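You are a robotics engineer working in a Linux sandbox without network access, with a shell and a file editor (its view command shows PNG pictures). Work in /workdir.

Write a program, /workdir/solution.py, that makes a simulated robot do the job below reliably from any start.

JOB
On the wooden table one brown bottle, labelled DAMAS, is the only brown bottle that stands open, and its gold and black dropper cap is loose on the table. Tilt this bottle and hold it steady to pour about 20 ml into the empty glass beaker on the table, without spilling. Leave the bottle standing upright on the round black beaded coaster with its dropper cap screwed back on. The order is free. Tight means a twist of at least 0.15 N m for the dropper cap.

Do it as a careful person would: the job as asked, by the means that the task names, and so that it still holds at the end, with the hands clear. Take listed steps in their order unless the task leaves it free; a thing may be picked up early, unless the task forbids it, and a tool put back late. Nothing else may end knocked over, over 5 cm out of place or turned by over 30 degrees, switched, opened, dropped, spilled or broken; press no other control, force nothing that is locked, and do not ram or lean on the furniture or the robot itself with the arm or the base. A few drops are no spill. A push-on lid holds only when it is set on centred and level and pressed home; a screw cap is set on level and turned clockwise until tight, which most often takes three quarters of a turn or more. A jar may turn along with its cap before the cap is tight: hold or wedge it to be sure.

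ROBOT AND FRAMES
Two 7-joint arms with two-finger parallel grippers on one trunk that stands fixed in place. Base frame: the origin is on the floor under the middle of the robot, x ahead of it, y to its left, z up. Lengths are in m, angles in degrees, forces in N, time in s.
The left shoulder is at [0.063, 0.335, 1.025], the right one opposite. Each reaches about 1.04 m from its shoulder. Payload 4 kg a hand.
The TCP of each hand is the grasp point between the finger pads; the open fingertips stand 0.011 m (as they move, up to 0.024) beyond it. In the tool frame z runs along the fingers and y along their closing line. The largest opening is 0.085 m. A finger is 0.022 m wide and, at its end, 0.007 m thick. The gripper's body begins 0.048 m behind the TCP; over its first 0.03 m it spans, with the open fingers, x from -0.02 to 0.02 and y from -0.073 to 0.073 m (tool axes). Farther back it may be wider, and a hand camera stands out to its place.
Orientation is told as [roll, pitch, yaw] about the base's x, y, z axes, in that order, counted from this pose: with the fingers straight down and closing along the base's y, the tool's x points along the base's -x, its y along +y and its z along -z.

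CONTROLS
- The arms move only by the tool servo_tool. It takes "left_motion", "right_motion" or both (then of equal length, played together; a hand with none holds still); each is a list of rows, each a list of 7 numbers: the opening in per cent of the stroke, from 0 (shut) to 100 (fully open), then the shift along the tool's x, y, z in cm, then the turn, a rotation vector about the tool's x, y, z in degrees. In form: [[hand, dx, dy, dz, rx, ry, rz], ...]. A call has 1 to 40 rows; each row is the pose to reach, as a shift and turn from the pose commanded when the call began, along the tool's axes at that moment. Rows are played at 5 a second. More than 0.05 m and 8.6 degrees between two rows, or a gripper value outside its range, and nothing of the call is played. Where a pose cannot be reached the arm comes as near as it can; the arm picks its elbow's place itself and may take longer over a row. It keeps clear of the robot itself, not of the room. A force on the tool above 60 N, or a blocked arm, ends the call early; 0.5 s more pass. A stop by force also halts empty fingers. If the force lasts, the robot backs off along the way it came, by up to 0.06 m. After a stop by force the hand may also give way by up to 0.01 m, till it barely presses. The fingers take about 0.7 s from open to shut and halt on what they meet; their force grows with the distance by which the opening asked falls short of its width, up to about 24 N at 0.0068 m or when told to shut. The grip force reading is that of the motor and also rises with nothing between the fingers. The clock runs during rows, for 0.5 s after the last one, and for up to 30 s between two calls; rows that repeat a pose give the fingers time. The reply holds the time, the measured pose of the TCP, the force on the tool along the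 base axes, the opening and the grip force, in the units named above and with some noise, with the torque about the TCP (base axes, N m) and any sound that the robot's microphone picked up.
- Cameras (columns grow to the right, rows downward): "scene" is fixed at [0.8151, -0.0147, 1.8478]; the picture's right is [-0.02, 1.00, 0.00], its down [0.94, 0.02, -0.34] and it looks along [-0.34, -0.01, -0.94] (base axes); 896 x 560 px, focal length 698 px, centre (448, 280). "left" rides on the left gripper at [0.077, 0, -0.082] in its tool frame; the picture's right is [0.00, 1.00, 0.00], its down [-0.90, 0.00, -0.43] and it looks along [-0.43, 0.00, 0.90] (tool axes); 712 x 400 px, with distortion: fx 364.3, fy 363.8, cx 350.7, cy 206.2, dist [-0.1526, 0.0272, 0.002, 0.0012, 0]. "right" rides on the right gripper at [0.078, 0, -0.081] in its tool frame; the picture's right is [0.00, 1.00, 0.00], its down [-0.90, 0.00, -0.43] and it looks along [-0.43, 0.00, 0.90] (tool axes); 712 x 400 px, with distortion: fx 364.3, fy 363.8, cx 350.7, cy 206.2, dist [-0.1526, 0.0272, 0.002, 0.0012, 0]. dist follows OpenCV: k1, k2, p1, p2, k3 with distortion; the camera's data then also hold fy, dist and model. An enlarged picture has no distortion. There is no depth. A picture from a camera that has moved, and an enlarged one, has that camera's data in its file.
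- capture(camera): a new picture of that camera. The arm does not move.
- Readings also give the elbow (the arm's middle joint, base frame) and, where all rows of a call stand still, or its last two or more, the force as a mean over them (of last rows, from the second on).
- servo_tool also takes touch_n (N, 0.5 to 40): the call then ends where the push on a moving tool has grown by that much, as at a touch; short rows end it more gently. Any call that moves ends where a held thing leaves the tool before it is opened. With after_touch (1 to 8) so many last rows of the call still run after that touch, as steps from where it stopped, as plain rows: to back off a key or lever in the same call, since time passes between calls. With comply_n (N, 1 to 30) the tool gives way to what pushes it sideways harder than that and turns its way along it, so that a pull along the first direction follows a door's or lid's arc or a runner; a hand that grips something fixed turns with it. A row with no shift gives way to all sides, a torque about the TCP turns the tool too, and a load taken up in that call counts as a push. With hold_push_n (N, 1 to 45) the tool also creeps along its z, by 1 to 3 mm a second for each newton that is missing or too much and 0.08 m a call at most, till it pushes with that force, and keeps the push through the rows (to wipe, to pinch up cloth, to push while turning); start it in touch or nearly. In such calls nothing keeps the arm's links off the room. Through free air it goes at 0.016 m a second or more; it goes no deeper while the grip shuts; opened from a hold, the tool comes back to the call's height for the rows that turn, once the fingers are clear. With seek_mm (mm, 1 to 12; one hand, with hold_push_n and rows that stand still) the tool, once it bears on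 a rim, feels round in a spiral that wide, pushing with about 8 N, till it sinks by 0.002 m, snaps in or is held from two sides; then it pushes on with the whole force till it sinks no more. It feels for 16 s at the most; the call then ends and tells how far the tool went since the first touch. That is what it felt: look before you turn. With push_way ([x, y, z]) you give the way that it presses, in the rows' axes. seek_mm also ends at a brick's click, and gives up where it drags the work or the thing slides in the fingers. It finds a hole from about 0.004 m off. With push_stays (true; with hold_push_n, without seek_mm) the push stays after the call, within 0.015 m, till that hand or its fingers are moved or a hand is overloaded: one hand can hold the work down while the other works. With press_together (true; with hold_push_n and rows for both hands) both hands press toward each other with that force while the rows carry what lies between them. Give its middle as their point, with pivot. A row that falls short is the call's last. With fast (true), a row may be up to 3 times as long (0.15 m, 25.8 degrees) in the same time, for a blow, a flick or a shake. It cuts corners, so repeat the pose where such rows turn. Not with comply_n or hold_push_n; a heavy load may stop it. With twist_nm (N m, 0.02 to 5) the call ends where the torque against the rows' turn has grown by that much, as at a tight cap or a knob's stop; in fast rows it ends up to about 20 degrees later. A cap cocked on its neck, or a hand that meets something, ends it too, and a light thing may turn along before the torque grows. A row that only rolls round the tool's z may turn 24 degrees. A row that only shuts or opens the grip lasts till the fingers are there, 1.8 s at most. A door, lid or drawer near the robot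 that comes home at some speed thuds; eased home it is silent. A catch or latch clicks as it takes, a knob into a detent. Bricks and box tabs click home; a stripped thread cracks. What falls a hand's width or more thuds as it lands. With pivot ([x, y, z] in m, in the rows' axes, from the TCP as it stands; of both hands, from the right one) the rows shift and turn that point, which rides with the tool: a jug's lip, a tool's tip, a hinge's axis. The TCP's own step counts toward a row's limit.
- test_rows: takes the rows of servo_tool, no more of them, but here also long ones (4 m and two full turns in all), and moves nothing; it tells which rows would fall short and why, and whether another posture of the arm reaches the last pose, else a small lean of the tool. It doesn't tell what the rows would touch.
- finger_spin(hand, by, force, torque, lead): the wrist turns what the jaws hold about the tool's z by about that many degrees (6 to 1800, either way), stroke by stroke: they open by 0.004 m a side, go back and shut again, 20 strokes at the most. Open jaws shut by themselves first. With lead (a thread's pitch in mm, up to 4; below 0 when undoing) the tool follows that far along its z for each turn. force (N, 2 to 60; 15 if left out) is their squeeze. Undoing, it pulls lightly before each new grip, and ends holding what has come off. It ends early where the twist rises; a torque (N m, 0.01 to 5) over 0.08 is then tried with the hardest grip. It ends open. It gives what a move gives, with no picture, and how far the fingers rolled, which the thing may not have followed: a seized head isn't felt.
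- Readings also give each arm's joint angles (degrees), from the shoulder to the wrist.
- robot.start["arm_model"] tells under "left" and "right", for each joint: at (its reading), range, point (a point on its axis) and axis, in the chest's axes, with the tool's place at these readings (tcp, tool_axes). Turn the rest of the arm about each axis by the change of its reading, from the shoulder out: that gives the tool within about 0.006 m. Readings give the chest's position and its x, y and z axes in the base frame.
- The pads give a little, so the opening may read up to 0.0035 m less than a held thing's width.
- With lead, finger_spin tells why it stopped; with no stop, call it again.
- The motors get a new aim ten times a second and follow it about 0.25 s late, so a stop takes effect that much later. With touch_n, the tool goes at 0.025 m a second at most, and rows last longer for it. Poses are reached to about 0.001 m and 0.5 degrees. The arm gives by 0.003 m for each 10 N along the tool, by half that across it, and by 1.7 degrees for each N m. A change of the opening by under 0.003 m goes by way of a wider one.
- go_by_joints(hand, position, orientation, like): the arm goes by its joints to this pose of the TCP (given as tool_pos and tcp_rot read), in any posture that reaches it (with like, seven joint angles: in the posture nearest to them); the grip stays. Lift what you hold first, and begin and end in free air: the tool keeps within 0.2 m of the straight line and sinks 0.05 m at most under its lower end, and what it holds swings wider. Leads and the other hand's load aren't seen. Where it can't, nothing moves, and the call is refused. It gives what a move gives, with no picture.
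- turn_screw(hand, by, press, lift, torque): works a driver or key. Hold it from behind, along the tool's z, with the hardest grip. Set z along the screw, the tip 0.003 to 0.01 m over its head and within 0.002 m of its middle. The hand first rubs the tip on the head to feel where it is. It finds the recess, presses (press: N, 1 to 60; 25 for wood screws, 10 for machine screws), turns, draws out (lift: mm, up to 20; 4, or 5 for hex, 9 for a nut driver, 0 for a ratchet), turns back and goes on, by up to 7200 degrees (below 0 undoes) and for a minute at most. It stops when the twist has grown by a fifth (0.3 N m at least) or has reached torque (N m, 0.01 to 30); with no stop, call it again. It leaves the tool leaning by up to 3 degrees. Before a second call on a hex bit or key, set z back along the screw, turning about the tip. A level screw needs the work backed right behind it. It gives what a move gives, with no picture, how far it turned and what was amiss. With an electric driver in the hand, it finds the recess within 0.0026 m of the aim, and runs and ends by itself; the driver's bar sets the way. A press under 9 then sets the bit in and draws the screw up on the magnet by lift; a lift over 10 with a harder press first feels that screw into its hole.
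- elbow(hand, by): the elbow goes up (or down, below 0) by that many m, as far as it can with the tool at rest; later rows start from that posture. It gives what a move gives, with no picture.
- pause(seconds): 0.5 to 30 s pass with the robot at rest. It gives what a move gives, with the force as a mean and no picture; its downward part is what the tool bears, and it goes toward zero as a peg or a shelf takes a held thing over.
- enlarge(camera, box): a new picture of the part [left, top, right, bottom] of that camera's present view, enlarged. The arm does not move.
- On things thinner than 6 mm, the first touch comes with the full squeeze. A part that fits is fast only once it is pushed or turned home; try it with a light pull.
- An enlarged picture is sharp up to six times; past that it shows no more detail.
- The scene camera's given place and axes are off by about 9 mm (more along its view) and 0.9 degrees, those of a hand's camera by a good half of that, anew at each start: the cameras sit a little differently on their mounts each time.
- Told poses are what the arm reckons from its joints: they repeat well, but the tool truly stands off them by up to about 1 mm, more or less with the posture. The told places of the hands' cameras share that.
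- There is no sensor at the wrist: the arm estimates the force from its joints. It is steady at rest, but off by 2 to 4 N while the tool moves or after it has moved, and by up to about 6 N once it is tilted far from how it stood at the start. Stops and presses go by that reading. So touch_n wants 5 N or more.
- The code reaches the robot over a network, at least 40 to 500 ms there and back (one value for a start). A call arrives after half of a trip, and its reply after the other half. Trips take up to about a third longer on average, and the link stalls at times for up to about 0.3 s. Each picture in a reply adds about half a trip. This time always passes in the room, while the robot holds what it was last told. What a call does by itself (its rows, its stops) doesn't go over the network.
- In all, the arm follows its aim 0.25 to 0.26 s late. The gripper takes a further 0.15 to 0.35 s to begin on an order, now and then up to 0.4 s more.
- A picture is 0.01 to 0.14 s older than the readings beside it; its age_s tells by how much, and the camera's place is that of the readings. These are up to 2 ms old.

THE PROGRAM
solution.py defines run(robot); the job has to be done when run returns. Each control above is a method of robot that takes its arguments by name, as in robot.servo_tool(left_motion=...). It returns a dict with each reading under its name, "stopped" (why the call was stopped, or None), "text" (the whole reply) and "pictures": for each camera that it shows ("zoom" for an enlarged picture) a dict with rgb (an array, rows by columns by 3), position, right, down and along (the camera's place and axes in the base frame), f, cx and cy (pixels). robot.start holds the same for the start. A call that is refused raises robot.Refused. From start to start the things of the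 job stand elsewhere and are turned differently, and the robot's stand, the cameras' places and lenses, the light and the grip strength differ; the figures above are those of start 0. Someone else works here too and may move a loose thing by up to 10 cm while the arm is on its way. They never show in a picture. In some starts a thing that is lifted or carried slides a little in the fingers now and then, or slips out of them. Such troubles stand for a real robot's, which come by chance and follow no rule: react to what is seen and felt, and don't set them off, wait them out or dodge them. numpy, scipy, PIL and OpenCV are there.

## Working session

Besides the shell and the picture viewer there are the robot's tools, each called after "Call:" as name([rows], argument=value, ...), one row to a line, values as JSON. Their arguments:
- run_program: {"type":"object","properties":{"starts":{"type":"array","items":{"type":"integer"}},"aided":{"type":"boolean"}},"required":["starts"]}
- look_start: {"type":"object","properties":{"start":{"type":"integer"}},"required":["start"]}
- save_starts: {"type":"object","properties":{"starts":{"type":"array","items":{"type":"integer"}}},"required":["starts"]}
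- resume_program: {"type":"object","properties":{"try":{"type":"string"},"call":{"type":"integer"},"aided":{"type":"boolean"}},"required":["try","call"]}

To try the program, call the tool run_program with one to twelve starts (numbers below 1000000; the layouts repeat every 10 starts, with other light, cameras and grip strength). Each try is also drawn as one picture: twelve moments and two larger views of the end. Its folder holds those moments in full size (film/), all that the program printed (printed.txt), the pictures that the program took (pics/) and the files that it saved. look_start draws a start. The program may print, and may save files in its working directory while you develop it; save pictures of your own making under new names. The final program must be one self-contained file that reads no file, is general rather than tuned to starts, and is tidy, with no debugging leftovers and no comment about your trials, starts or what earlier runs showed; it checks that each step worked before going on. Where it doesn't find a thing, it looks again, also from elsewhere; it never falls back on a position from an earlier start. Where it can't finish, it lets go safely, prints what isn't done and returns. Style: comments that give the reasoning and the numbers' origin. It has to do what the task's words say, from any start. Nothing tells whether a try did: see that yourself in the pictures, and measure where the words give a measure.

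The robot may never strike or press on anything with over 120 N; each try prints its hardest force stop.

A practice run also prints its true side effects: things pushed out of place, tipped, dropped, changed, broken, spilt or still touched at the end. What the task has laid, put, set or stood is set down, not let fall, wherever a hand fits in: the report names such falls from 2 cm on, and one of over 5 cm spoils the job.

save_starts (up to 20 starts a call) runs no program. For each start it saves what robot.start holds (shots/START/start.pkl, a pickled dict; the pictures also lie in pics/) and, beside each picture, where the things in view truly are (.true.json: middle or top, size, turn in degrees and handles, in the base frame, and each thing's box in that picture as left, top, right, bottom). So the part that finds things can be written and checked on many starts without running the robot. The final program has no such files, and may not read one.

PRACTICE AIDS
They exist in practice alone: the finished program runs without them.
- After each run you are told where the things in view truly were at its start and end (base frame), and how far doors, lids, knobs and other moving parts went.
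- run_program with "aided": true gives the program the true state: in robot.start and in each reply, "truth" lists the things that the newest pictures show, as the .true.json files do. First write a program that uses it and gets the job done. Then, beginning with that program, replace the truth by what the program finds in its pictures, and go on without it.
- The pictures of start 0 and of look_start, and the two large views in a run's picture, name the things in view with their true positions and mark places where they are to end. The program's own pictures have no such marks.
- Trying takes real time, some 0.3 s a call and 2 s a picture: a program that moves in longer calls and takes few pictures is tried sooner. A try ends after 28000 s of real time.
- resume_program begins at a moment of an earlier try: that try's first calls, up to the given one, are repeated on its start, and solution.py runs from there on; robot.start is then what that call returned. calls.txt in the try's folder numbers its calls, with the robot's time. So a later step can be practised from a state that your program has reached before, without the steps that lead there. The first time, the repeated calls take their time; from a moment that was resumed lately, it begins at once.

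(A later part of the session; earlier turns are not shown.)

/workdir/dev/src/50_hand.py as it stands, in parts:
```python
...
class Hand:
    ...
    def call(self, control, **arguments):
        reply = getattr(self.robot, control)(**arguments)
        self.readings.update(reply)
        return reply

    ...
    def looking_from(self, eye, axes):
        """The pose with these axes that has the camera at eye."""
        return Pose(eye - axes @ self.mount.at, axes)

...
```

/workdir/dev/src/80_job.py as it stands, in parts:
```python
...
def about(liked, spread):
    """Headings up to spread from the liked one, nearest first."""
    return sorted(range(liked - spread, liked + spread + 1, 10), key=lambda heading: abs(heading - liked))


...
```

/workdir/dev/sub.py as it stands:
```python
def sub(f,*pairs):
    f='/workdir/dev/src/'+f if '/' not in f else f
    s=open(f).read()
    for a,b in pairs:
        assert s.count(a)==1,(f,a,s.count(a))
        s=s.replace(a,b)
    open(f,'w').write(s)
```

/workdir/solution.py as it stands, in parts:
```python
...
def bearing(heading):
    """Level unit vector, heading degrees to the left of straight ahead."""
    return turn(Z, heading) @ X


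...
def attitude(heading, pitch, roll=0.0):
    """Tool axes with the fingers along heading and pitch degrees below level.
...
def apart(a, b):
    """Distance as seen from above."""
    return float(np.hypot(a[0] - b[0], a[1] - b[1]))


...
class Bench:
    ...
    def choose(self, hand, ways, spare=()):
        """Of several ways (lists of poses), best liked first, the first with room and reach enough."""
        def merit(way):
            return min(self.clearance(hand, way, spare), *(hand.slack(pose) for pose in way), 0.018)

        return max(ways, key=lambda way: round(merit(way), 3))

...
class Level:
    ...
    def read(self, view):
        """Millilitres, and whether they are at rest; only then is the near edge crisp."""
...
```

```bash
cd /workdir && sed -n 520,960p solution.py
```

```text
        """Moves through the stops, and rests there for some rows so that the arm has settled."""
        for _ in range(2):
            stopped = self.follow(route(self.pose, stops, pace) + [stops[-1]] * rest)
            if np.linalg.norm(self.pose.at - stops[-1].at) < 0.004 and self.pose.degrees_to(stops[-1]) < 2:
                return
            if stopped:
                break
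            stops = stops[-1:]
        raise Unfinished(f"the {self.name} hand can't get to {stops[-1].at.round(3)} ({stopped})")

    def change_posture(self, pose, joints):
        """Goes to a pose in free air, in the posture nearest to these joint angles."""
        angles = Rotation.from_matrix(pose.axes @ UPENDED).as_euler("xyz", degrees=True)
        try:
            self.call("go_by_joints", hand=self.name, position=pose.at.tolist(),
                      orientation=angles.tolist(), like=joints)
        except self.robot.Refused:
            self.roll_for(pose.axes)
        self.go(pose)

    def press_down(self, depth):
        """Sinks by 10 mm a second onto something that is expected at depth; true if it met anything.

        The rows go 25 mm further, since the arm lags and gives before the force shows.
        """
        start = self.pose
        return bool(self.follow([start + -sunk * Z for sunk in np.arange(0.002, max(depth, 0) + 0.025, 0.002)],
                                touch_n=TOUCH))

    def twist_to(self, axes):
        """The roll that leaves only a swing to these axes, the way that the last joint allows."""
        *_, z, w = Rotation.from_matrix(self.pose.axes.T @ axes).as_quat()
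        joint = self.side * self.reading("joint angles")[6]
        return (joint + 2 * np.degrees(np.arctan2(z, w)) + 180) % 360 - 180 - joint

    def roll_for(self, axes):
        degrees = self.twist_to(axes)
        calls = int(abs(degrees) // 170) + 1
        for _ in range(calls if abs(degrees) > 20 else 0):
            ticks = np.linspace(0, degrees / calls, int(abs(degrees) / calls // 22) + 2)
            self.play([[0, 0, 0, 0, 0, tick] for tick in (*ticks[1:], ticks[-1])])

    def open_to(self, width):
        self.opening, self.holds = 100 * width / STROKE, None
        self.play([[0] * 6])

    def grasp(self, name, pose):
        """Shuts on a thing at this pose; true if the fingers stop at its width."""
        self.open_to(0)
        # The opening reads up to 3.5 mm short, since the pads give.
        if not -0.007 < self.reading("width") - 2 * POSTS[name][0] < 0.003:
            return False
        load = self.pose.inverse() @ pose
        self.first_load = self.load = Pose(load.at * [1, 0, 1], load.axes)    # the fingers centre it
        self.holds, self.grip_width = name, self.reading("width")
        return True

    def looking_from(self, eye, axes):
        """The pose with these axes that has the camera at eye."""
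        return Pose(eye - axes @ self.mount.at, axes)

    def view(self):
        return View(self.call("capture", camera=self.name)["pictures"][self.name], self.pose @ self.mount)

    def close_up(self, view, points):
        """An enlarged picture of the part of view that holds these points."""
        pixels = view.pixels(points)
        limits = np.clip([pixels.min(axis=0) - 8, pixels.max(axis=0) + 8], 0, view.size).astype(int)
        reply = self.call("enlarge", camera=self.name, box=limits.ravel().tolist())
        return View(reply["pictures"]["zoom"], view.camera)

    def calibrate(self, picture):
        """Finds how the camera really sits from where the open fingers show in its picture."""
        view, tool = View(picture), self.pose
        right, down, along = view.camera.axes.T
        seen, _ = search(view, PADS, tool, grid(0.012, 0.0015, right, down, 2 * along), 3)
        seen, support = refine(view, PADS, seen, view.camera.axes.T, view.camera.axes.T, (6, 5, 4, 3, 2, 2))
        found = support.mean() > 0.4
        self.mount = (seen if found else tool).inverse() @ view.camera
        return found



# ---------------------------------------------------------------- the table

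TRIES = 4
# The least match in a plan that counts as found.
LEAST_MATCH = {"bottle": 0.55, "capped bottle": 0.5, "beaker": 0.3, "coaster": 0.6, "cap": 0.45}

# Two postures of the left arm: its hand's axes and the joint angles from which the moves that
# follow stay inside the joints' ranges. The camera is on top in the first, underneath in the second.
LOOKOUT = (attitude(-25, 48), [-65, 45, -134, 88, 58, 85, -28])
WATCH = (attitude(-55, 45, 180), [7, -8, 13, 89, -20, 63, -124])


def points_of(name, pose):
    return pose.carry(np.vstack([cloud for cloud, _ in SHAPES[name]]))


def best_fit(fits, least):
    """Of fits from ever wider searches the nearest, unless a wider one is clearly better.

    None if less than the share least of its outline lies on edges.
    """
    best, share = None, -1
    for pose, support in fits:
        if support.mean() > share + 0.05:
            best, share = pose, support.mean()
    return best if share > least else None


class Bench:
    """The two hands, what is known of the table, and the ways to look and move over it."""

    def __init__(self, robot):
        self.robot = robot
        readings = dict(robot.start)
        self.left, self.right = Hand(robot, "left", readings), Hand(robot, "right", readings)
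        self.table = 0.94           # a first guess; the first close look at the bottle measures it
        self.scene_error = None     # what that same look adds to the scene camera's places
        self.things = {}

    def hand_points(self):
        return np.vstack([hand.pose.carry(hand.bulk()) for hand in (self.left, self.right)])

    def raise_left(self, posture, y=0.28):
        """Takes the left hand high before the table, where its arm is free to change its posture."""
        left, (axes, joints) = self.left, posture
        goal = Pose([0.50, y, self.table + 0.32], axes)
        self.travel(left, goal @ Pose(axes=turn(Z, -left.twist_to(axes))))
        left.change_posture(goal, joints)

    def look_down(self, y=0.28):
        """A plan of the table from the left hand's camera."""
        self.raise_left(LOOKOUT, y)
        return Overhead(self.left.view(), self.table)

    def note(self, plan, names, error=0.0):
        """Takes the places of these things from a plan; returns those that it doesn't show."""
        missing = []
        for name in names:
            pose, match = plan.find(name, self.hand_points(), self.things.get(name))
            if match > LEAST_MATCH[name]:
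                self.things[name] = pose + error
            else:
                missing.append(name)
        return missing

    def scene_plan(self):
        return Overhead(View(self.robot.capture(camera="scene")["pictures"]["scene"]), self.table)

    def align_scene(self, name, pose):
        """Measures the table's height and the scene camera's error on a thing seen from close by.

        That takes a new scene picture, since the thing may have been moved after the last one.
        """
        rise, self.table = pose.at[2] - self.table, pose.at[2]
        self.glance(name)
        self.scene_error = (pose.at - self.things[name].at) * [1, 1, 0]
        self.things = {other: place + self.scene_error + rise * Z for other, place in self.things.items()}

    def glance(self, *names):
        """Takes the places of these things from the scene camera; returns those that it doesn't show."""
        return self.note(self.scene_plan(), names, 0.0 if self.scene_error is None else self.scene_error)

    def survey(self, *names):
        """Finds things from above: with the scene camera, and else with the left hand's."""
        names = self.glance(*names)
        for y in (0.12, 0.28):
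            if names and not self.left.holds:
                names = self.note(self.look_down(y), names)
        if names:
            raise Unfinished(f"can't find the {' and the '.join(names)}")

    def sight(self, hand, name, sharp=False):
        """Measures a thing on the table with a hand's camera; false if it isn't seen.

        With sharp, an enlarged picture settles the last millimetre.
        """
        view, shape, lying = hand.view(), SHAPES[name], name == "cap"
        least = 0.25 if name == "coaster" else 0.32     # its beads leave the outline ragged
        # First within the scene camera's error, then as far as someone may have moved it.
        pose = best_fit([fit(view, shape, self.things[name], reach, (X, Y), Z, swing * lying)
                         for reach, swing in ((0.01, 16), (0.035, 16), (0.12, 32))], least)
        if pose is None:
            return False
        if sharp:
            view = hand.close_up(view, points_of(name, pose))
            pose, _ = refine(view, shape, pose, (X, Y), [Z] if lying else [])
        if self.scene_error is None:
            pose, _ = refine(view, shape, pose, (X, Y, Z), reaches=(6, 5, 4, 3, 2, 2))
            self.align_scene(name, pose)
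        self.things[name] = pose
        return True

    def check_load(self):
        """Measures with the right camera how the bottle sits in that hand; false if it isn't seen."""
        right = self.right
        view, tool = right.view(), right.pose
        expected = tool @ right.load
        # Between two flat pads it can only slide along them, by 50 mm at most before it is out.
        pose = best_fit([fit(view, SHAPES[right.holds], expected, reach, tool.axes.T[[0, 2]], loose=True)
                         for reach in (0.003, 0.02, 0.05)], 0.25)
        # A change within the fit's own scatter of 3 mm would only make the hand twitch.
        if pose is not None and np.linalg.norm(pose.at - expected.at) > 0.003:
            right.load = tool.inverse() @ pose
        return pose is not None

    def inspect(self, allowed=0.02):
        """Follows a small slide of the bottle, and raises Slipped for one that spoils the grip."""
        right = self.right
        right.feel()
        if not self.check_load() or np.linalg.norm(right.load.at - right.first_load.at) > allowed:
            raise Slipped(right)

    def clearance(self, hand, poses, spare=(), emptied=False):
        """The least gap between a hand with its load and the table or the things on it."""
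        bulk = hand.bulk(emptied)
        points = np.vstack([pose.carry(bulk) for pose in poses])
        gap = points[:, 2].min() - self.table
        for name, pose in self.things.items():
            if name in (*spare, self.left.holds, self.right.holds):
                continue
            radius, top = POSTS[name]
            for along in (0.015, -0.015, -0.05, -0.085) if name == "cap" else (0,):
                side = np.linalg.norm(points[:, :2] - pose.carry(along * Z)[:2], axis=1) - radius
                gap = min(gap, np.maximum(side, points[:, 2] - pose.at[2] - top).min())
        return gap

    def travel(self, hand, goal, pace=BRISK):
        """Goes to a pose on the lowest way that keeps 20 mm from everything, or as much as its ends do."""
        start = hand.pose
        need = min(0.02, self.clearance(hand, [start, goal]) - 0.002)
        for top in min(start.at[2], goal.at[2]) + np.arange(0, 0.25, 0.025):
            stops = [pose + max(top - pose.at[2], 0) * Z for pose in (start, goal)]
            if self.clearance(hand, route(start, [*stops, goal], CAREFUL)) > need:
                break
        # A load needs more room below, since it may slide down on the way.
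        hand.go(*(stop + (0.015 if hand.holds else 0) * Z for stop in stops), goal, pace=pace)

    def choose(self, hand, ways, spare=()):
        """Of several ways (lists of poses), best liked first, the first with room and reach enough."""
        def merit(way):
            return min(self.clearance(hand, way, spare), *(hand.slack(pose) for pose in way), 0.018)

        return max(ways, key=lambda way: round(merit(way), 3))

    def close_in(self, hand, name, plan, sharp=False, pace=BRISK):
        """Takes a hand toward a thing and looks at it on the way, since it may be moved meanwhile.

        plan() gives the poses to look from and, last, the goal. Returns the goal as the last look
        has placed it.
        """
        for _ in range(TRIES):
            *stations, goal = [self.things[name].inverse() @ pose for pose in plan()]
            for station in stations:
                expected = self.things[name]
                self.travel(hand, expected @ station, pace)
                if not self.sight(hand, name, sharp and station is stations[-1]):
                    hand.go(hand.pose.backed(0.05) + 0.05 * Z)
                    self.survey(name)
                    break
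                if apart(expected.at, self.things[name].at) > (0.01 if station is stations[-1] else 0.04):
                    break
            else:
                return self.things[name] @ goal
        raise Unfinished(f"can't get a steady look at the {name}")


# ---------------------------------------------------------------- gauges

# The glass shows by thin dark lines: one up each wall and one round the foot (radii, height; m).
WALL_LINE, FOOT_LINE, FOOT_HEIGHT = 0.0231, 0.0235, 0.001
BORE, BEAKER_FLOOR = 0.0239, 0.0015     # inner radius by the spacing of the scale, and floor


def log_colours(view, points):
    return np.log(view.sample(view.pixels(points), 0.7) + 5)


def dark_line(profile, span):
    """How much darker each place of a profile is than those span entries to either side."""
    padded = np.pad(profile, span, mode="edge")
    return np.minimum(padded[:-2 * span], padded[2 * span:]) - profile


def arc(radius, heading, spread):
    return radius * np.array([bearing(heading + angle) for angle in np.linspace(-spread, spread, 41)])


def locate_glass(view, guess):
    """The beaker's foot, from a close side view of it, up to 12 mm from a guess; or None."""
    eye = view.camera.at
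    side = bearing(heading_of(guess - eye) + 90)
    across, heights = np.arange(-0.042, 0.042, 0.0001), np.arange(0.010, 0.036, 0.0005)
    # The median over the height keeps upright lines and drops wood grain and things behind.
    colours = log_colours(view, guess + np.outer(across, side) + heights[:, None, None] * Z)
    grey, blue = (np.median(np.gradient(tone, axis=1), axis=0)
                  for tone in (colours.mean(-1), colours[..., 2] - colours[..., 0]))
    line = np.maximum(dark_line(np.cumsum(grey), 7), 0)
    edge, unrest = (np.convolve(np.hypot(grey, 2 * blue), np.ones(span), "same") for span in (11, 31))
    # The glass ends in an edge 2 mm outside each wall line, and beyond that the picture is calm.
    # The edge counts by itself too, since drops or a reflection may hide the line.
    walls = [np.sqrt((line + 0.1) * np.roll(edge, 19 * way)) - np.roll(unrest, 43 * way) for way in (1, -1)]
    scales = (across - across[:, None]) / (2 * WALL_LINE)
    pairs = np.where(np.abs(scales - 1) < 0.07, walls[0][:, None] + walls[1], -1)
    first, second = np.unravel_index(pairs.argmax(), pairs.shape)
    if min(walls[0][first], walls[1][second]) < 0.05:
        return None
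    # The walls' spacing gives the distance, and then the foot's line gives the height.
    foot = eye + (guess + (across[first] + across[second]) / 2 * side - eye) / scales[first, second]
    foot[2] = guess[2]
    lifts = np.arange(-0.006, 0.006, 0.0001)
    tone = log_colours(view, foot + arc(FOOT_LINE, heading_of(eye - foot), 60) + lifts[:, None, None] * Z)
    return foot + (lifts[dark_line(tone.mean(axis=(1, 2)), 7).argmax()] - FOOT_HEIGHT) * Z


class Level:
    """Reads the beaker's contents in close side views, against a view of it while it was empty."""

    HEIGHTS = np.arange(0.002, 0.028, 0.0001)

    def __init__(self):
        self.foot, self.eye, self.wet = None, None, False
        self.dry_tint, self.background = 0.0, 0.0

    def aim(self, view, foot):
        if self.wet:
            # Liquid hides the line that gives the foot's height, so that height stays as it was.
            self.background *= max(apart(foot, self.foot), apart(view.camera.at, self.eye)) < 0.005
            self.foot = np.append(foot[:2], self.foot[2])
        else:
            self.foot, self.eye = foot, view.camera.at
            self.dry_tint = self.floor_tint(view)
            # Edges of things behind the glass are discounted; the floor's own stands for no liquid.
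            self.background = np.maximum(self.edges(view), 0) * (self.HEIGHTS > 0.0045)

    def floor_tint(self, view):
        """How blue the beaker's floor looks: a puddle is bluer than wood, a shadow only darker."""
        rings = np.array([arc(radius, 0, 180) for radius in np.arange(0.002, 0.018, 0.001)])
        colours = log_colours(view, self.foot + 0.003 * Z + rings)
        return (colours[..., 2] - colours[..., 0]).mean()

    def edges(self, view):
        """How much each height looks like the near and the far edge of a surface.

        The near edge is dark above and light below, the far edge bluer below than above. The
        clips keep the printed scale and drops on the wall from outvoting a whole arc.
        """
        facing, lifts = heading_of(view.camera.at - self.foot), self.HEIGHTS[:, None, None] * Z
        front, back = (log_colours(view, self.foot + arc(BORE, heading, 50) + lifts)
                       for heading in (facing, facing + 180))
        grey, blue = front.mean(-1), cv2.blur(back[..., 2] - back[..., 0], (1, 13))
        return np.array([np.pad(np.clip(grey[:-6] - grey[6:], -0.3, 0.3).mean(axis=1), 3),
                         np.pad(np.clip(blue[:-20] - blue[20:], -0.15, 0.15).mean(axis=1), 10, mode="edge")])

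    def read(self, view):
        """Millilitres, and whether they are at rest; only then is the near edge crisp."""
        near, far = self.edges(view) - self.background
        best = np.where(far > 0.025, near + 1.5 * far, 0).argmax()
        calm = min(near[best], 2 * far[best]) > 0.15
        millilitres = 1e6 * np.pi * BORE ** 2 * (self.HEIGHTS[best] - BEAKER_FLOOR)
        # The first drops turn the floor 3 % bluer; the bare floor itself reads up to 3 ml.
        self.wet = self.wet or self.floor_tint(view) > self.dry_tint + 0.025 or (calm and millilitres > 5)
        return (float(millilitres), calm) if self.wet else (0.0, True)


def hanging_cap(view, guess):
    """The held cap's pose, from a close side view; None if its bulb isn't within 12 mm of a guess.

    The fingers hide the collar. The dark bulb gives the place, and the faint tube the swing about it.
    """
    ahead = bearing(heading_of(guess.at - view.camera.at))
    side = np.cross(Z, ahead)
    cap, support = fit(view, [BULB], guess, 0.012, (side, Z))
    if support[0] < 0.4:
        return None
    bulb, swings = cap.carry(0.022 * Z), np.arange(-15, 15.1, 0.2)
    tube = cap.carry(np.outer(np.linspace(-0.032, -0.087, 56), Z))
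    tubes = np.array([(tube - bulb) @ turn(ahead, swing).T + bulb for swing in swings])
    steps = []
    for way in (side, -side):
        inside, outside = (log_colours(view, tubes + (TUBE_RADIUS + gap) * way) for gap in (-0.0007, 0.0007))
        steps.append((inside - outside).reshape(len(swings), 7, 8, 3).mean(axis=2))
    # Each stretch of the tube differs from both its sides in the same sense, as no single edge does.
    band = np.minimum(np.abs(np.median([*steps, 0 * steps[0]], axis=0)), 0.06).max(axis=2).mean(axis=1)
    # In doubt the smaller swing is the likelier one.
    score = np.convolve(band, np.ones(3) / 3, "same") - 0.0007 * np.abs(swings)
    return cap.turned(turn(ahead, swings[score.argmax()]), bulb)


def tube_offset(view, bottle):
    """How far the cap's tube stands off the middle of the neck, across this view.

    In the dark mouth, 13 mm wide, the tube shows as a pale band of half that width, whatever lies
    behind the bottle.
    """
    bottle, _ = refine(view, [NECK, SHOULDER], bottle, (X, Y, Z))
    mouth = bottle.carry(BOTTLE_HEIGHT * Z)
    ahead = bearing(heading_of(mouth - view.camera.at))
    side, across = np.cross(Z, ahead), np.arange(-0.006, 0.006, 0.0001)
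    points = mouth + np.outer(across, side) + np.linspace(-0.003, 0.003, 13)[:, None, None] * ahead
    tone = np.median(log_colours(view, points).mean(-1), axis=0)
    tone = np.minimum(tone, np.percentile(tone, 70))    # no glint may outshine the tube
    offsets = across[np.abs(across) < 0.004]
    bands = np.abs(across - offsets[:, None]) < TUBE_RADIUS
    match = (bands - bands.mean(axis=1, keepdims=True)) @ tone / bands.std(axis=1)
    return offsets[match.argmax()] * side


def collar_height(view, bottle):
    """Height over the bottle's foot of a cap that sits on its neck; infinite if none is seen."""
    bottle, _ = refine(view, [SHOULDER, LABEL], bottle, (X, Y, Z))
    ahead = bearing(heading_of(bottle.at - view.camera.at))
    cap, support = fit(view, [BULB, FLANGE, COLLAR], bottle @ Pose(TIGHT * Z), 0.012,
                       (np.cross(Z, ahead), Z), ahead, 8)
    return (bottle.inverse() @ cap).at[2] if support.mean() > 0.35 else np.inf


# ---------------------------------------------------------------- the job

WANTED_ML = 20.0
ENOUGH_ML = 18.4    # the smallest step that starts the flow again adds up to 5 ml
# Near level, a degree of tilt frees a wedge 41 mm wide and 100 mm long, 75 mm from the lip.
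ML_PER_DEGREE = 5.5
DRY_TILT = 68       # the liquid stands well below the shoulder, so nothing flows yet
# The hands' headings at the bottle while it is capped, square to each other.
CAPPING, STEADYING = -35, 55
# Of the carried bottle's foot: over the coaster's rim, yet if it slides down to the table from
# there, the fingers still have it below the shoulder.
CARRY_HEIGHT = 0.035
POURING_SLIDE = 0.012   # after more of a slide the lower finger would come too near the beaker
HOVER = 0.025       # over the place where the bottle is to stand, and so over the coaster's rim
TUBE_CLEAR = BOTTLE_HEIGHT + TUBE_LENGTH + 0.02     # a height of the collar with the tube over the neck


class Moved(Exception):
    """The beaker isn't where it was."""


def about(liked, spread):
```

```bash
cd /workdir && sed -n 960,1460p solution.py
```

```text
def about(liked, spread):
    """Headings up to spread from the liked one, nearest first."""
    return sorted(range(liked - spread, liked + spread + 1, 10), key=lambda heading: abs(heading - liked))


class Job(Bench):
    """The right hand handles the bottle; the left one watches the pour and handles the cap."""

    def __init__(self, robot):
        super().__init__(robot)
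        self.bottle = "bottle"      # its name among the shapes, which changes once it is capped
        self.grip_heading = 0       # the right hand's heading when it last took the bottle
        self.watch = None           # the left camera's view of the beaker
        self.level = Level()
        self.tilt, self.poured = float(DRY_TILT), 0.0
        self.cap_on_neck = False

    def prepare(self):
        right = self.right
        for hand in (self.left, right):
            if hand.reading("width") < STROKE - 0.001 or not hand.calibrate(
                    self.robot.start["pictures"][hand.name]):
                hand.open_to(STROKE)
                hand.calibrate(hand.call("capture", camera=hand.name)["pictures"][hand.name])
        self.survey("bottle", "beaker", "coaster", "cap")
        # The wrist must bend the other way to hold the hand level, which takes a move by joints.
        rest = self.resting_pose()
        right.roll_for(rest.axes)
        right.go(Pose(rest.at + [-0.08, 0, 0.04], attitude(30, 55)))
        right.change_posture(rest, [0, 5, 0, 127, 48, -34, -35])

    def resting_pose(self):
        """Where the right hand waits: above all things, and out of the left hand's way."""
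        return Pose([0.58, -0.16, self.table + 0.22], attitude(30, 15))

    def look_again(self, *names):
        """Takes both hands out of the scene camera's way and finds these things anew."""
        self.raise_left(LOOKOUT)
        self.right.go(self.right.pose + 0.04 * Z, pace=CAREFUL)
        self.travel(self.right, self.resting_pose(), CAREFUL)
        self.survey(*names)

    # ------------------------------------------------------------ the bottle

    def take_bottle(self, liked, low=False):
        """Grips the bottle from the side.

        Tipped by 15 degrees the hand's motor block passes over the coaster. The low grip is for
        capping: it keeps the hand's camera under the other hand's knuckles.
        """
        right, name = self.right, self.bottle
        height, pitch, short = (0.062, 6, 0.004) if low else (0.067, 15, 0.0)

        def plan():
            goals = [Pose(self.things[name].at + height * Z, attitude(heading, pitch)).backed(short)
                     for heading in about(liked, 10 if low else 40)]
            return self.choose(right, [[goal.backed(0.13) + 0.02 * Z, goal.backed(0.065), goal]
                                       for goal in goals], spare=[name])

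        for _ in range(TRIES):
            right.open_to(STROKE)
            right.go(self.close_in(right, name, plan), pace=SLOW)
            if right.grasp(name, self.things[name]) and self.check_load():
                self.grip_heading, right.first_load = heading_of(right.pose.axes[:, 2]), right.load
                return
            self.release_bottle()
        raise Unfinished("can't get hold of the bottle")

    def release_bottle(self):
        right = self.right
        if right.holds:
            # The pictures tell its height less well than what it stands on does.
            self.things[self.bottle].at[:2] = (right.pose @ right.load).at[:2]
        right.open_to(STROKE)
        right.go(right.pose.backed(0.07), pace=CAREFUL)

    def bottle_at(self, foot, heading):
        """The right hand's pose that has the bottle upright with its foot there."""
        inside = self.right.load.inverse()
        return Pose(foot, turn(Z, heading - heading_of(inside.axes[:, 2]))) @ inside

    def bottle_height(self):
        """Of its foot, in the right hand, over the table."""
        return (self.right.pose @ self.right.load).at[2] - self.table

    def lift_bottle(self):
        """Has the bottle in the right hand, higher than the coaster, and makes sure of the grip."""
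        right = self.right
        if not right.holds:
            self.take_bottle(30)
        if self.bottle_height() < HOVER:
            right.go(right.pose + (CARRY_HEIGHT - self.bottle_height()) * Z, pace=SLOW)
        self.inspect()

    def carry(self, foot, heading):
        """Takes the upright bottle to a place slowly, as low as it can, with a look at it every 40 mm.

        A slip then isn't a fall, and the bottle doesn't drag along what it has landed on.
        """
        right = self.right

        def over(stop, height):
            return self.bottle_at([*stop[:2], self.table + height], stop[2])

        def lowest(stop):
            # Heights are known better than places: 12 mm will do below, where the sides need 20.
            return next((height for height in np.arange(CARRY_HEIGHT, 0.15, 0.005)
                         if self.clearance(right, [over(stop, height + 0.008)]) > 0.02), 0.15)

        here = (right.pose @ right.load).at
        stops = np.linspace([*here[:2], heading_of(right.pose.axes[:, 2])], [*foot[:2], heading],
                            int(apart(here, foot) / 0.04) + 2)
        for leg in zip(stops, stops[1:]):
            height = max(map(lowest, leg))
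            right.go(*(over(stop, height) for stop in leg), pace=SLOW)
            self.inspect()
        right.go(self.bottle_at(foot, heading), pace=SLOW)

    def stand_bottle(self, foot, heading):
        """Sinks the bottle onto a place by touch, and lets go only if it is borne at that height."""
        right, over = self.right, foot + HOVER * Z
        self.carry(over, heading)
        # The coaster's floor is 7 mm over the table and 14 mm under its rim.
        if not right.press_down(HOVER) or abs(self.table + self.bottle_height() - foot[2]) > 0.006:
            right.go(self.bottle_at(over, heading), pace=SLOW)
            return False
        self.things[self.bottle] = Pose(foot)
        self.release_bottle()
        seen = self.sight(right, self.bottle)
        right.go(right.pose.backed(0.03) + 0.1 * Z)
        if not (seen or self.sight(self.left, self.bottle)):
            raise Unfinished("the bottle isn't standing where it was set")
        return True

    # ------------------------------------------------------------ pouring

    def pouring_pose(self, heading, tilt):
        """The bottle leans to the hand's left, with its lip 8 mm short of the beaker's middle.

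        Level, the lip is 25 mm over the rim and the bottle's belly 10 mm. While the bottle is
        steeper, the lip stays higher and farther back, or the lower finger would meet the glass.
        """
        spout, steep = bearing(heading + 90), np.cos(np.radians(tilt))
        lip = (self.things["beaker"].at - (0.008 + 0.1 * max(steep - 0.3, 0)) * spout
               + (BEAKER_HEIGHT + 0.025 + BOTTLE_HEIGHT * max(steep - 0.15, 0)) * Z)
        upright = self.bottle_at(-BOTTLE_HEIGHT * Z - NECK_RADIUS * spout, heading)
        return Pose(lip, turn(bearing(heading), -tilt)) @ upright

    def pouring_way(self):
        """From upright beside the beaker, and higher than its rim, to level over it."""
        beaker = self.things["beaker"].at
        ways = [[self.bottle_at(beaker - 0.085 * bearing(heading + 90) + 0.085 * Z, heading),
                 *(self.pouring_pose(heading, tilt) for tilt in (45, 65, 90))] for heading in about(0, 40)]
        return self.choose(self.right, ways, spare=["beaker"])

    def watching_pose(self, liked):
        """The left camera, under its hand, looks 20 degrees down at the beaker."""
        eye = self.things["beaker"].at + 0.11 * Z
        return self.choose(self.left, [[self.left.looking_from(eye - 0.27 * bearing(side), attitude(side, 45, 180))]
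                                       for side in about(liked, 20)])[0]

    def beaker_picture(self, leeway):
        """A close-up of the beaker's lower half and the place of its foot, unless it has gone."""
        beaker = self.things["beaker"]
        # Falling drops may spoil one picture.
        for _ in range(2):
            view = self.left.close_up(self.watch, beaker.carry(lathe((-2, 30), (30, 30))))
            foot = locate_glass(view, beaker.at)
            if foot is not None and apart(foot, beaker.at) < leeway:
                return view, foot
        raise Moved

    def sight_beaker(self):
        self.watch = self.left.view()
        for leeway in (0.025, 0.005):
            view, foot = self.beaker_picture(leeway)
            self.things["beaker"] = Pose([*foot[:2], self.table])
        self.level.aim(view, foot)

    def read_level(self):
        """Waits up to 15 s for the liquid to come to rest, since its waves read too high."""
        levels = []
        for _ in range(6):
            level, calm = self.level.read(self.beaker_picture(0.006)[0])
            # A puddle never shows a crisp edge.
            if calm or self.poured <= level < WANTED_ML / 4:
                return level
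            levels.append(level)
            self.left.call("pause", seconds=2.5)
        return float(np.median(levels[-3:]))

    def fill(self, heading):
        """Tilts the bottle by small steps and holds it steady after each, till the beaker has enough."""
        right = self.right
        right.go(*(self.pouring_pose(heading, tilt) for tilt in (45, 57, DRY_TILT)), pace=CAREFUL)
        for _ in range(60):
            self.inspect(POURING_SLIDE)
            self.poured = self.read_level()
            if self.poured > ENOUGH_ML:
                return
            # The joints stick and then catch up, so a step starts from the measured tilt and aims
            # at little more than half of what is missing. While the bottle is steep its surface is
            # short and a degree gives less, so steps may be longer.
            tilt = angle_between((right.pose @ right.load).axes[:, 2], Z)
            step = np.clip(0.6 * (WANTED_ML - self.poured) / ML_PER_DEGREE, 0.2, 1.1)
            self.tilt = max(self.tilt, float(tilt))
            if tilt > 115:
                break
            # After a break it goes on a little short of where it was.
            tilt = max(tilt + step * (1 + 0.25 * max(82 - tilt, 0)), self.tilt - 1.5)
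            right.go(self.pouring_pose(heading, tilt), pace=(0.005, 0.8), rest=6)
        raise Unfinished("the bottle has run dry")

    def pour(self):
        left, right = self.left, self.right
        # The left camera faces the bottle's mouth; each new attempt gives it another background.
        for side in (-55, -45, -62, -38):
            self.raise_left(WATCH)
            self.lift_bottle()
            self.glance("beaker")
            waiting = self.pouring_way()[0]
            heading = round(heading_of(waiting.axes[:, 2]))
            self.carry((waiting @ right.load).at, heading)
            self.travel(left, self.watching_pose(heading + side))
            try:
                self.sight_beaker()
                self.inspect(POURING_SLIDE)
                try:
                    self.fill(heading)
                finally:
                    right.go(*(self.pouring_pose(heading, tilt) for tilt in (DRY_TILT, 57, 45)), waiting,
                             pace=CAREFUL)
                self.poured = self.read_level()
                if self.poured > ENOUGH_ML - 1:
                    print(f"The beaker holds about {self.poured:.0f} ml.")
                    return
            except Moved:
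                self.look_again("beaker")
        raise Unfinished(f"the pour doesn't get past {self.poured:.0f} ml")

    # ------------------------------------------------------------ capping

    def capping_place(self, plan):
        """Bare table where both hands have room, and the left one reaches the cap from above."""
        cap = self.things["cap"]
        places = plan.open_places(BOTTLE_RADIUS + 0.018)
        # The left hand's knuckles need 0.11 m to either side of the lying cap.
        places = places[np.abs((places - cap.at) @ np.cross(cap.axes[:, 2], Z)) > 0.11]
        for place in sorted(places, key=lambda place: apart(place, [0.57, 0.25]))[:400]:
            above = Pose(place + 0.16 * Z, attitude(CAPPING, 90))
            steady = Pose(place + 0.075 * Z, attitude(STEADYING, 6))
            if self.left.slack(above) > 0.02 and self.clearance(
                    self.right, [steady.backed(0.1), steady], emptied=True) > 0.004:
                return place
        raise Unfinished("no room on the table to cap the bottle")

    def park_bottle(self):
        self.lift_bottle()
        for _ in range(TRIES):
            plan = self.look_down()
            self.note(plan, ["cap", "coaster"])
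            standing = self.stand_bottle(self.capping_place(plan), STEADYING)
            self.travel(self.right, self.resting_pose(), BRISK if standing else CAREFUL)
            if standing:
                return
        raise Unfinished("can't stand the bottle on the table")

    def take_cap(self):
        """Grips the collar from the bulb's side, 50 degrees below level, 7 mm from the fingertips.

        Rolled over, that grip holds the tube upright in full view of the hand's camera.
        """
        left = self.left

        def plan():
            cap = self.things["cap"]
            goal = Pose(cap.at, attitude(heading_of(-cap.axes[:, 2]), 50)).backed(0.0165)
            return [goal.backed(0.11), goal.backed(0.045), goal]

        for _ in range(TRIES):
            left.open_to(0.06)
            left.roll_for(plan()[0].axes)
            left.go(self.close_in(left, "cap", plan, sharp=True), pace=SLOW)
            if left.grasp("cap", self.things["cap"]):
                left.go(left.pose + 0.03 * Z, pace=SLOW)
                return
            left.open_to(0.06)
            left.go(left.pose.backed(0.07))
        raise Unfinished("can't get hold of the cap")

    def cap_at(self, height, back=0.0):
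        """The left hand's pose that has the cap upright, its collar this far over the bottle's foot."""
        inside = self.left.load.inverse()
        collar = self.things["bottle"].at + height * Z - back * bearing(CAPPING)
        return Pose(collar, turn(Z, CAPPING - heading_of(inside.axes[:, 2]))) @ inside

    def measure_cap(self):
        """Hangs the cap over the bottle, where the right camera sees it from the side.

        The left camera looks along the pads, and can hardly tell how it sits between them.
        """
        left, right = self.left, self.right
        left.go(self.cap_at(TUBE_CLEAR + 0.02), pace=CAREFUL)
        # Looking 37 degrees down it has the table behind the pale tube.
        eye = self.things["bottle"].at + 0.38 * Z - 0.2 * bearing(STEADYING)
        self.travel(right, right.looking_from(eye, attitude(STEADYING, 12)))
        left.feel()
        guess = left.pose @ left.load
        cap = hanging_cap(right.close_up(right.view(), guess.carry(lathe((-105, 20), (40, 20)))), guess)
        if cap is None:
            raise Slipped(left)
        left.load = left.pose.inverse() @ cap

    def centre_cap(self):
        """The collar finds the thread only within 2 mm; each camera is that sure only across its view."""
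        left, right = self.left, self.right
        for _ in range(TRIES):
            offset = (tube_offset(right.view(), right.pose @ right.load)
                      + tube_offset(left.view(), self.things["bottle"]))
            if np.linalg.norm(offset) < 0.001:
                return
            left.go(left.pose + -offset, pace=SLOW)

    def fit_cap(self):
        left = self.left
        if self.cap_on_neck:
            return
        self.take_cap()
        self.raise_left(LOOKOUT)
        left.roll_for(self.cap_at(TUBE_CLEAR).axes)
        for _ in range(TRIES):
            self.measure_cap()
            # From farther back the left camera has the bottle in view.
            left.go(self.cap_at(TUBE_CLEAR, 0.09), pace=CAREFUL)
            self.take_bottle(STEADYING, low=True)
            self.sight(left, "bottle", sharp=True)
            left.go(self.cap_at(TUBE_CLEAR), self.cap_at(TUBE_CLEAR - 0.01), pace=CAREFUL)
            # 28 mm short of its seat the collar still leaves the mouth in view.
            if not left.follow(route(left.pose, [self.cap_at(SEATED + 0.028)], (0.005, 3)), touch_n=TOUCH):
                self.centre_cap()
                # On the neck's rim it would stand 12 mm higher.
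                if left.press_down(0.028) and (left.pose @ left.load).at[2] - self.table < SEATED + 0.005:
                    left.open_to(0.06)
                    self.cap_on_neck = True
                    del self.things["cap"]
                    return
            left.go(self.cap_at(TUBE_CLEAR + 0.02), pace=SLOW)
            self.release_bottle()
        raise Unfinished("the cap doesn't go onto the neck")

    def screw_cap(self):
        """The right hand keeps the bottle from turning, and its camera sees whether the cap is home."""
        left, right = self.left, self.right
        # From above, the fingertips end level with the collar's lower edge, clear of the shoulder.
        collar = Pose(self.things["bottle"].at + (SEATED + 0.0135) * Z, attitude(CAPPING, 90, 110))
        self.travel(left, Pose(collar.at + 0.004 * Z, attitude(CAPPING, 72, 180)), CAREFUL)
        for _ in range(TRIES):
            left.go(collar + 0.004 * Z, collar, pace=CAREFUL)
            # Twice the twist that is asked for; the thread's pitch is 2.5 mm.
            spin = left.call("finger_spin", hand="left", by=900, force=24, torque=0.3, lead=2.5)
            left.open_to(STROKE)
            left.go(left.pose + 0.03 * Z, pace=CAREFUL)
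            twisted = "twist" in (spin["stopped"] or "")
            if twisted and collar_height(right.view(), right.pose @ right.load) < TIGHT + 0.0017:
                self.bottle = right.holds = "capped bottle"
                self.things[self.bottle] = self.things.pop("bottle")
                return
            left.roll_for(collar.axes)
            if twisted:
                # Stiff but not home: it sits askew, and turning it back lets it find the thread.
                left.go(collar, pace=CAREFUL)
                left.call("finger_spin", hand="left", by=-abs(spin["fingers rolled"]) - 90, force=24, lead=-2.5)
                left.open_to(STROKE)
                left.roll_for(collar.axes)
        raise Unfinished("the cap doesn't screw down")

    # ------------------------------------------------------------ the coaster

    def shelve_bottle(self):
        left, right = self.left, self.right
        self.note(self.look_down(0.12), ["coaster", "beaker"])
        for _ in range(TRIES):
            self.lift_bottle()
            expected = self.things["coaster"].at
            foot = expected + COASTER_FLOOR * Z
            ways = [[self.bottle_at(foot + HOVER * Z, heading), self.bottle_at(foot, heading),
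                     self.bottle_at(foot, heading).backed(0.07)] for heading in about(40, 40)]
            heading = heading_of(self.choose(right, ways, spare=["coaster"])[0].axes[:, 2])
            self.carry(foot + HOVER * Z, heading)
            if not self.sight(left, "coaster"):
                self.look_again("coaster")
            elif apart(expected, self.things["coaster"].at) < 0.012 and self.stand_bottle(
                    self.things["coaster"].at + COASTER_FLOOR * Z, heading):
                self.sight(left, "coaster")
                # The coaster's flat floor is 14 mm wider all round than the bottle.
                if apart(self.things["coaster"].at, self.things[self.bottle].at) < 0.014:
                    return
        raise Unfinished("can't stand the bottle in the middle of the coaster")

    # ------------------------------------------------------------ mishaps

    def put_bottle_back(self):
        """Sets it down where it last stood, unless it has slid onto the table beside the coaster."""
        right, foot = self.right, self.things[self.bottle].at
        landed = self.check_load() and self.bottle_height() < 0.005
        here = (right.pose @ right.load).at
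        clear = apart(here, self.things["coaster"].at) > COASTER_RADIUS + BOTTLE_RADIUS - 0.01
        if apart(here, foot) > 0.02 and not (landed and clear):
            if np.linalg.norm(self.left.pose.at - foot) < 0.3:
                self.raise_left(LOOKOUT)
            # It goes high, since it may hang lower than is known.
            right.go(right.pose + 0.04 * Z, pace=SLOW, rest=0)
            self.travel(right, self.bottle_at(foot + 0.06 * Z, self.grip_heading), CAREFUL)
        # The second push makes sure that the first didn't end on noise in the force.
        for _ in range(2):
            right.press_down(self.bottle_height())
        self.release_bottle()

    def put_cap_back(self):
        """Lays it where it last lay, once the tube is out of the neck and the other hand away."""
        left, right = self.left, self.right
        lying = self.things["cap"] @ left.load.inverse()
        if abs(left.twist_to(lying.axes)) > 90:
            left.go(left.pose + max(self.table + TUBE_CLEAR + 0.03 - left.pose.at[2], 0) * Z, pace=SLOW)
            left.go(left.pose + -0.05 * bearing(CAPPING), pace=CAREFUL)
            self.free_right_hand()
            left.roll_for(lying.axes)
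        self.travel(left, lying + 0.04 * Z, CAREFUL)
        left.press_down(0.04)
        left.open_to(0.06)
        left.go(left.pose.backed(0.07), pace=CAREFUL)

    def free_right_hand(self):
        if self.right.holds:
            self.put_bottle_back()
            self.travel(self.right, self.resting_pose())

    def recover(self, hand):
        """After a slip: what is still in the fingers is put back, and what has fallen is looked for."""
        name, right = hand.holds, self.right
        # The narrowest part that the fingers could still hold is the tube, 6.6 mm wide.
        if hand.reading("width") > 0.003:
            return self.put_cap_back() if name == "cap" else self.put_bottle_back()
        self.things[name].at[:2] = (hand.pose @ hand.load).at[:2]
        hand.open_to(STROKE)
        hand.go(hand.pose.backed(0.07) + 0.02 * Z, pace=CAREFUL)
        if name == "cap":
            if right.holds and collar_height(right.view(), right.pose @ right.load) < SEATED + 0.005:
                self.cap_on_neck = True
                del self.things["cap"]
                return
            self.free_right_hand()
        self.look_again(name)

    def persist(self, step):
        """Does a step, and begins it anew after a slip."""
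        slip = None
        for _ in range(2 * TRIES):
            try:
                if slip:
                    self.recover(slip.hand)
                return step()
            except Slipped as error:
                print(f"Trying again, as {error}.")
                slip = error
        raise Unfinished(str(slip))

    def let_go(self):
        """Leaves both hands empty, without letting anything fall."""
        # With no width to compare with, a further slip doesn't break this off.
        self.left.grip_width = self.right.grip_width = 0.0
        for hand, put_back in ((self.left, self.put_cap_back), (self.right, self.put_bottle_back)):
            if hand.holds:
                try:
                    put_back()
                except (Unfinished, self.robot.Refused):
                    hand.press_down(hand.pose.at[2] - self.table)
                    hand.open_to(STROKE)


def run(robot):
    job = Job(robot)
    steps = [("finding the things", job.prepare), ("pouring", job.pour),
             ("standing the bottle down", job.park_bottle), ("setting the cap on", job.fit_cap),
             ("screwing it tight", job.screw_cap), ("standing the bottle on the coaster", job.shelve_bottle)]
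    while steps:
        try:
            job.persist(steps[0][1])
        except Exception as error:      # whatever went wrong, nothing may be left hanging in a hand
            print(f"Not done: {', '.join(name for name, _ in steps)}. The reason: {error}.")
            job.let_go()
            return
        del steps[0]
    print("Done: the bottle stands capped on the coaster.")
```

```bash
cd /workdir && cp -r dev/src dev/src_v6 && cat dev/sub.py && cat dev/build.py && tail -5 dev/src/50_hand.py | cat -A | tail -5 && head -4 dev/src/60_bench.py | cat -A
```

```text
def sub(f,*pairs):
    f='/workdir/dev/src/'+f if '/' not in f else f
    s=open(f).read()
    for a,b in pairs:
        assert s.count(a)==1,(f,a,s.count(a))
        s=s.replace(a,b)
    open(f,'w').write(s)
import glob,sys,pickle,re
a=dict(x.split('=') if '=' in x else (x,'1') for x in sys.argv[1:])
src=''.join(open(f).read() for f in sorted(glob.glob('/workdir/dev/src/*.py')))
if 'final' not in a:
    res=None
    if 'resume' in a:
        run,step=a['resume'].split(':'); log=pickle.load(open(f'/workdir/runs/{run}/log.pkl','rb'))
        e=[x for x in log if x['name']=='@step' and x['step']==step][int(a.get('k',0))]; res=dict(n=e['n'],step=step,state=e['state']); print('resume at call',e['n'])
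    steps=['prepare','pour','park_bottle','fit_cap','screw_cap','shelve_bottle']
    src+=f"\n_ASSIST={'assist' in a}\n_SKIP={a.get('skip','').split(',')}\n_STOP={a.get('stop')!r}\n_STEPS={steps}\n_RESUME={res!r}\n".replace('np.float64','float')+open('/workdir/dev/spy.py').read()
    if 'extra' in a: src+=open(a['extra']).read()
open('/workdir/solution.py','w').write(src); compile(src,'s','exec'); print(len(src.split('\n')),'lines')
        self.mount = (seen if found else tool).inverse() @ view.camera$
        return found$
$
$
$
# ---------------------------------------------------------------- the table$
$
TRIES = 4$
# The least match in a plan that counts as found.$
```

```bash
cd /workdir && python3 - <<'E'
import sys; sys.path.insert(0,'dev')
from sub import sub
s=open('dev/src/50_hand.py').read().rstrip('\n')+'\n\n\n'
open('dev/src/50_hand.py','w').write(s)
sub('80_job.py',
("""        return self.choose(self.left, [[self.left.looking_from(eye - 0.27 * bearing(side), attitude(side, 45, 180))]
                                       for side in about(liked, 20)])[0]
""","""        ways = [[self.left.looking_from(eye - 0.27 * bearing(side), attitude(side, 45, 180))]
                for side in about(liked, 20)]
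        return self.choose(self.left, ways)[0]
"""),
("""        for place in sorted(places, key=lambda place: apart(place, [0.57, 0.25]))[:400]:
""","""        # Best is 0.5 m before the left shoulder, where that wrist can point straight down.
        for place in sorted(places, key=lambda place: apart(place, [0.57, 0.25]))[:400]:
"""),
("""                left.call("finger_spin", hand="left", by=-abs(spin["fingers rolled"]) - 90, force=24, lead=-2.5)
""","""                back = -abs(spin["fingers rolled"]) - 90
                left.call("finger_spin", hand="left", by=back, force=24, lead=-2.5)
"""))
E
python3 dev/build.py final; awk 'length>112{print FILENAME": "FNR": "length}' solution.py; python3 -m pyflakes solution.py; grep -n "^# -----" solution.py; sed -n 615,625p solution.py
```

```text
1456 lines
15:# ---------------------------------------------------------------- geometry
84:# ---------------------------------------------------------------- shapes
145:# ---------------------------------------------------------------- pictures
407:# ---------------------------------------------------------------- hands
602:# ---------------------------------------------------------------- the table
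788:# ---------------------------------------------------------------- gauges
938:# ---------------------------------------------------------------- the job
    return pose.carry(np.vstack([cloud for cloud, _ in SHAPES[name]]))


def best_fit(fits, least):
    """Of fits from ever wider searches the nearest, unless a wider one is clearly better.

    None if less than the share least of its outline lies on edges.
    """
    best, share = None, -1
    for pose, support in fits:
        if support.mean() > share + 0.05:
python3.13: No module named pyflakes
```

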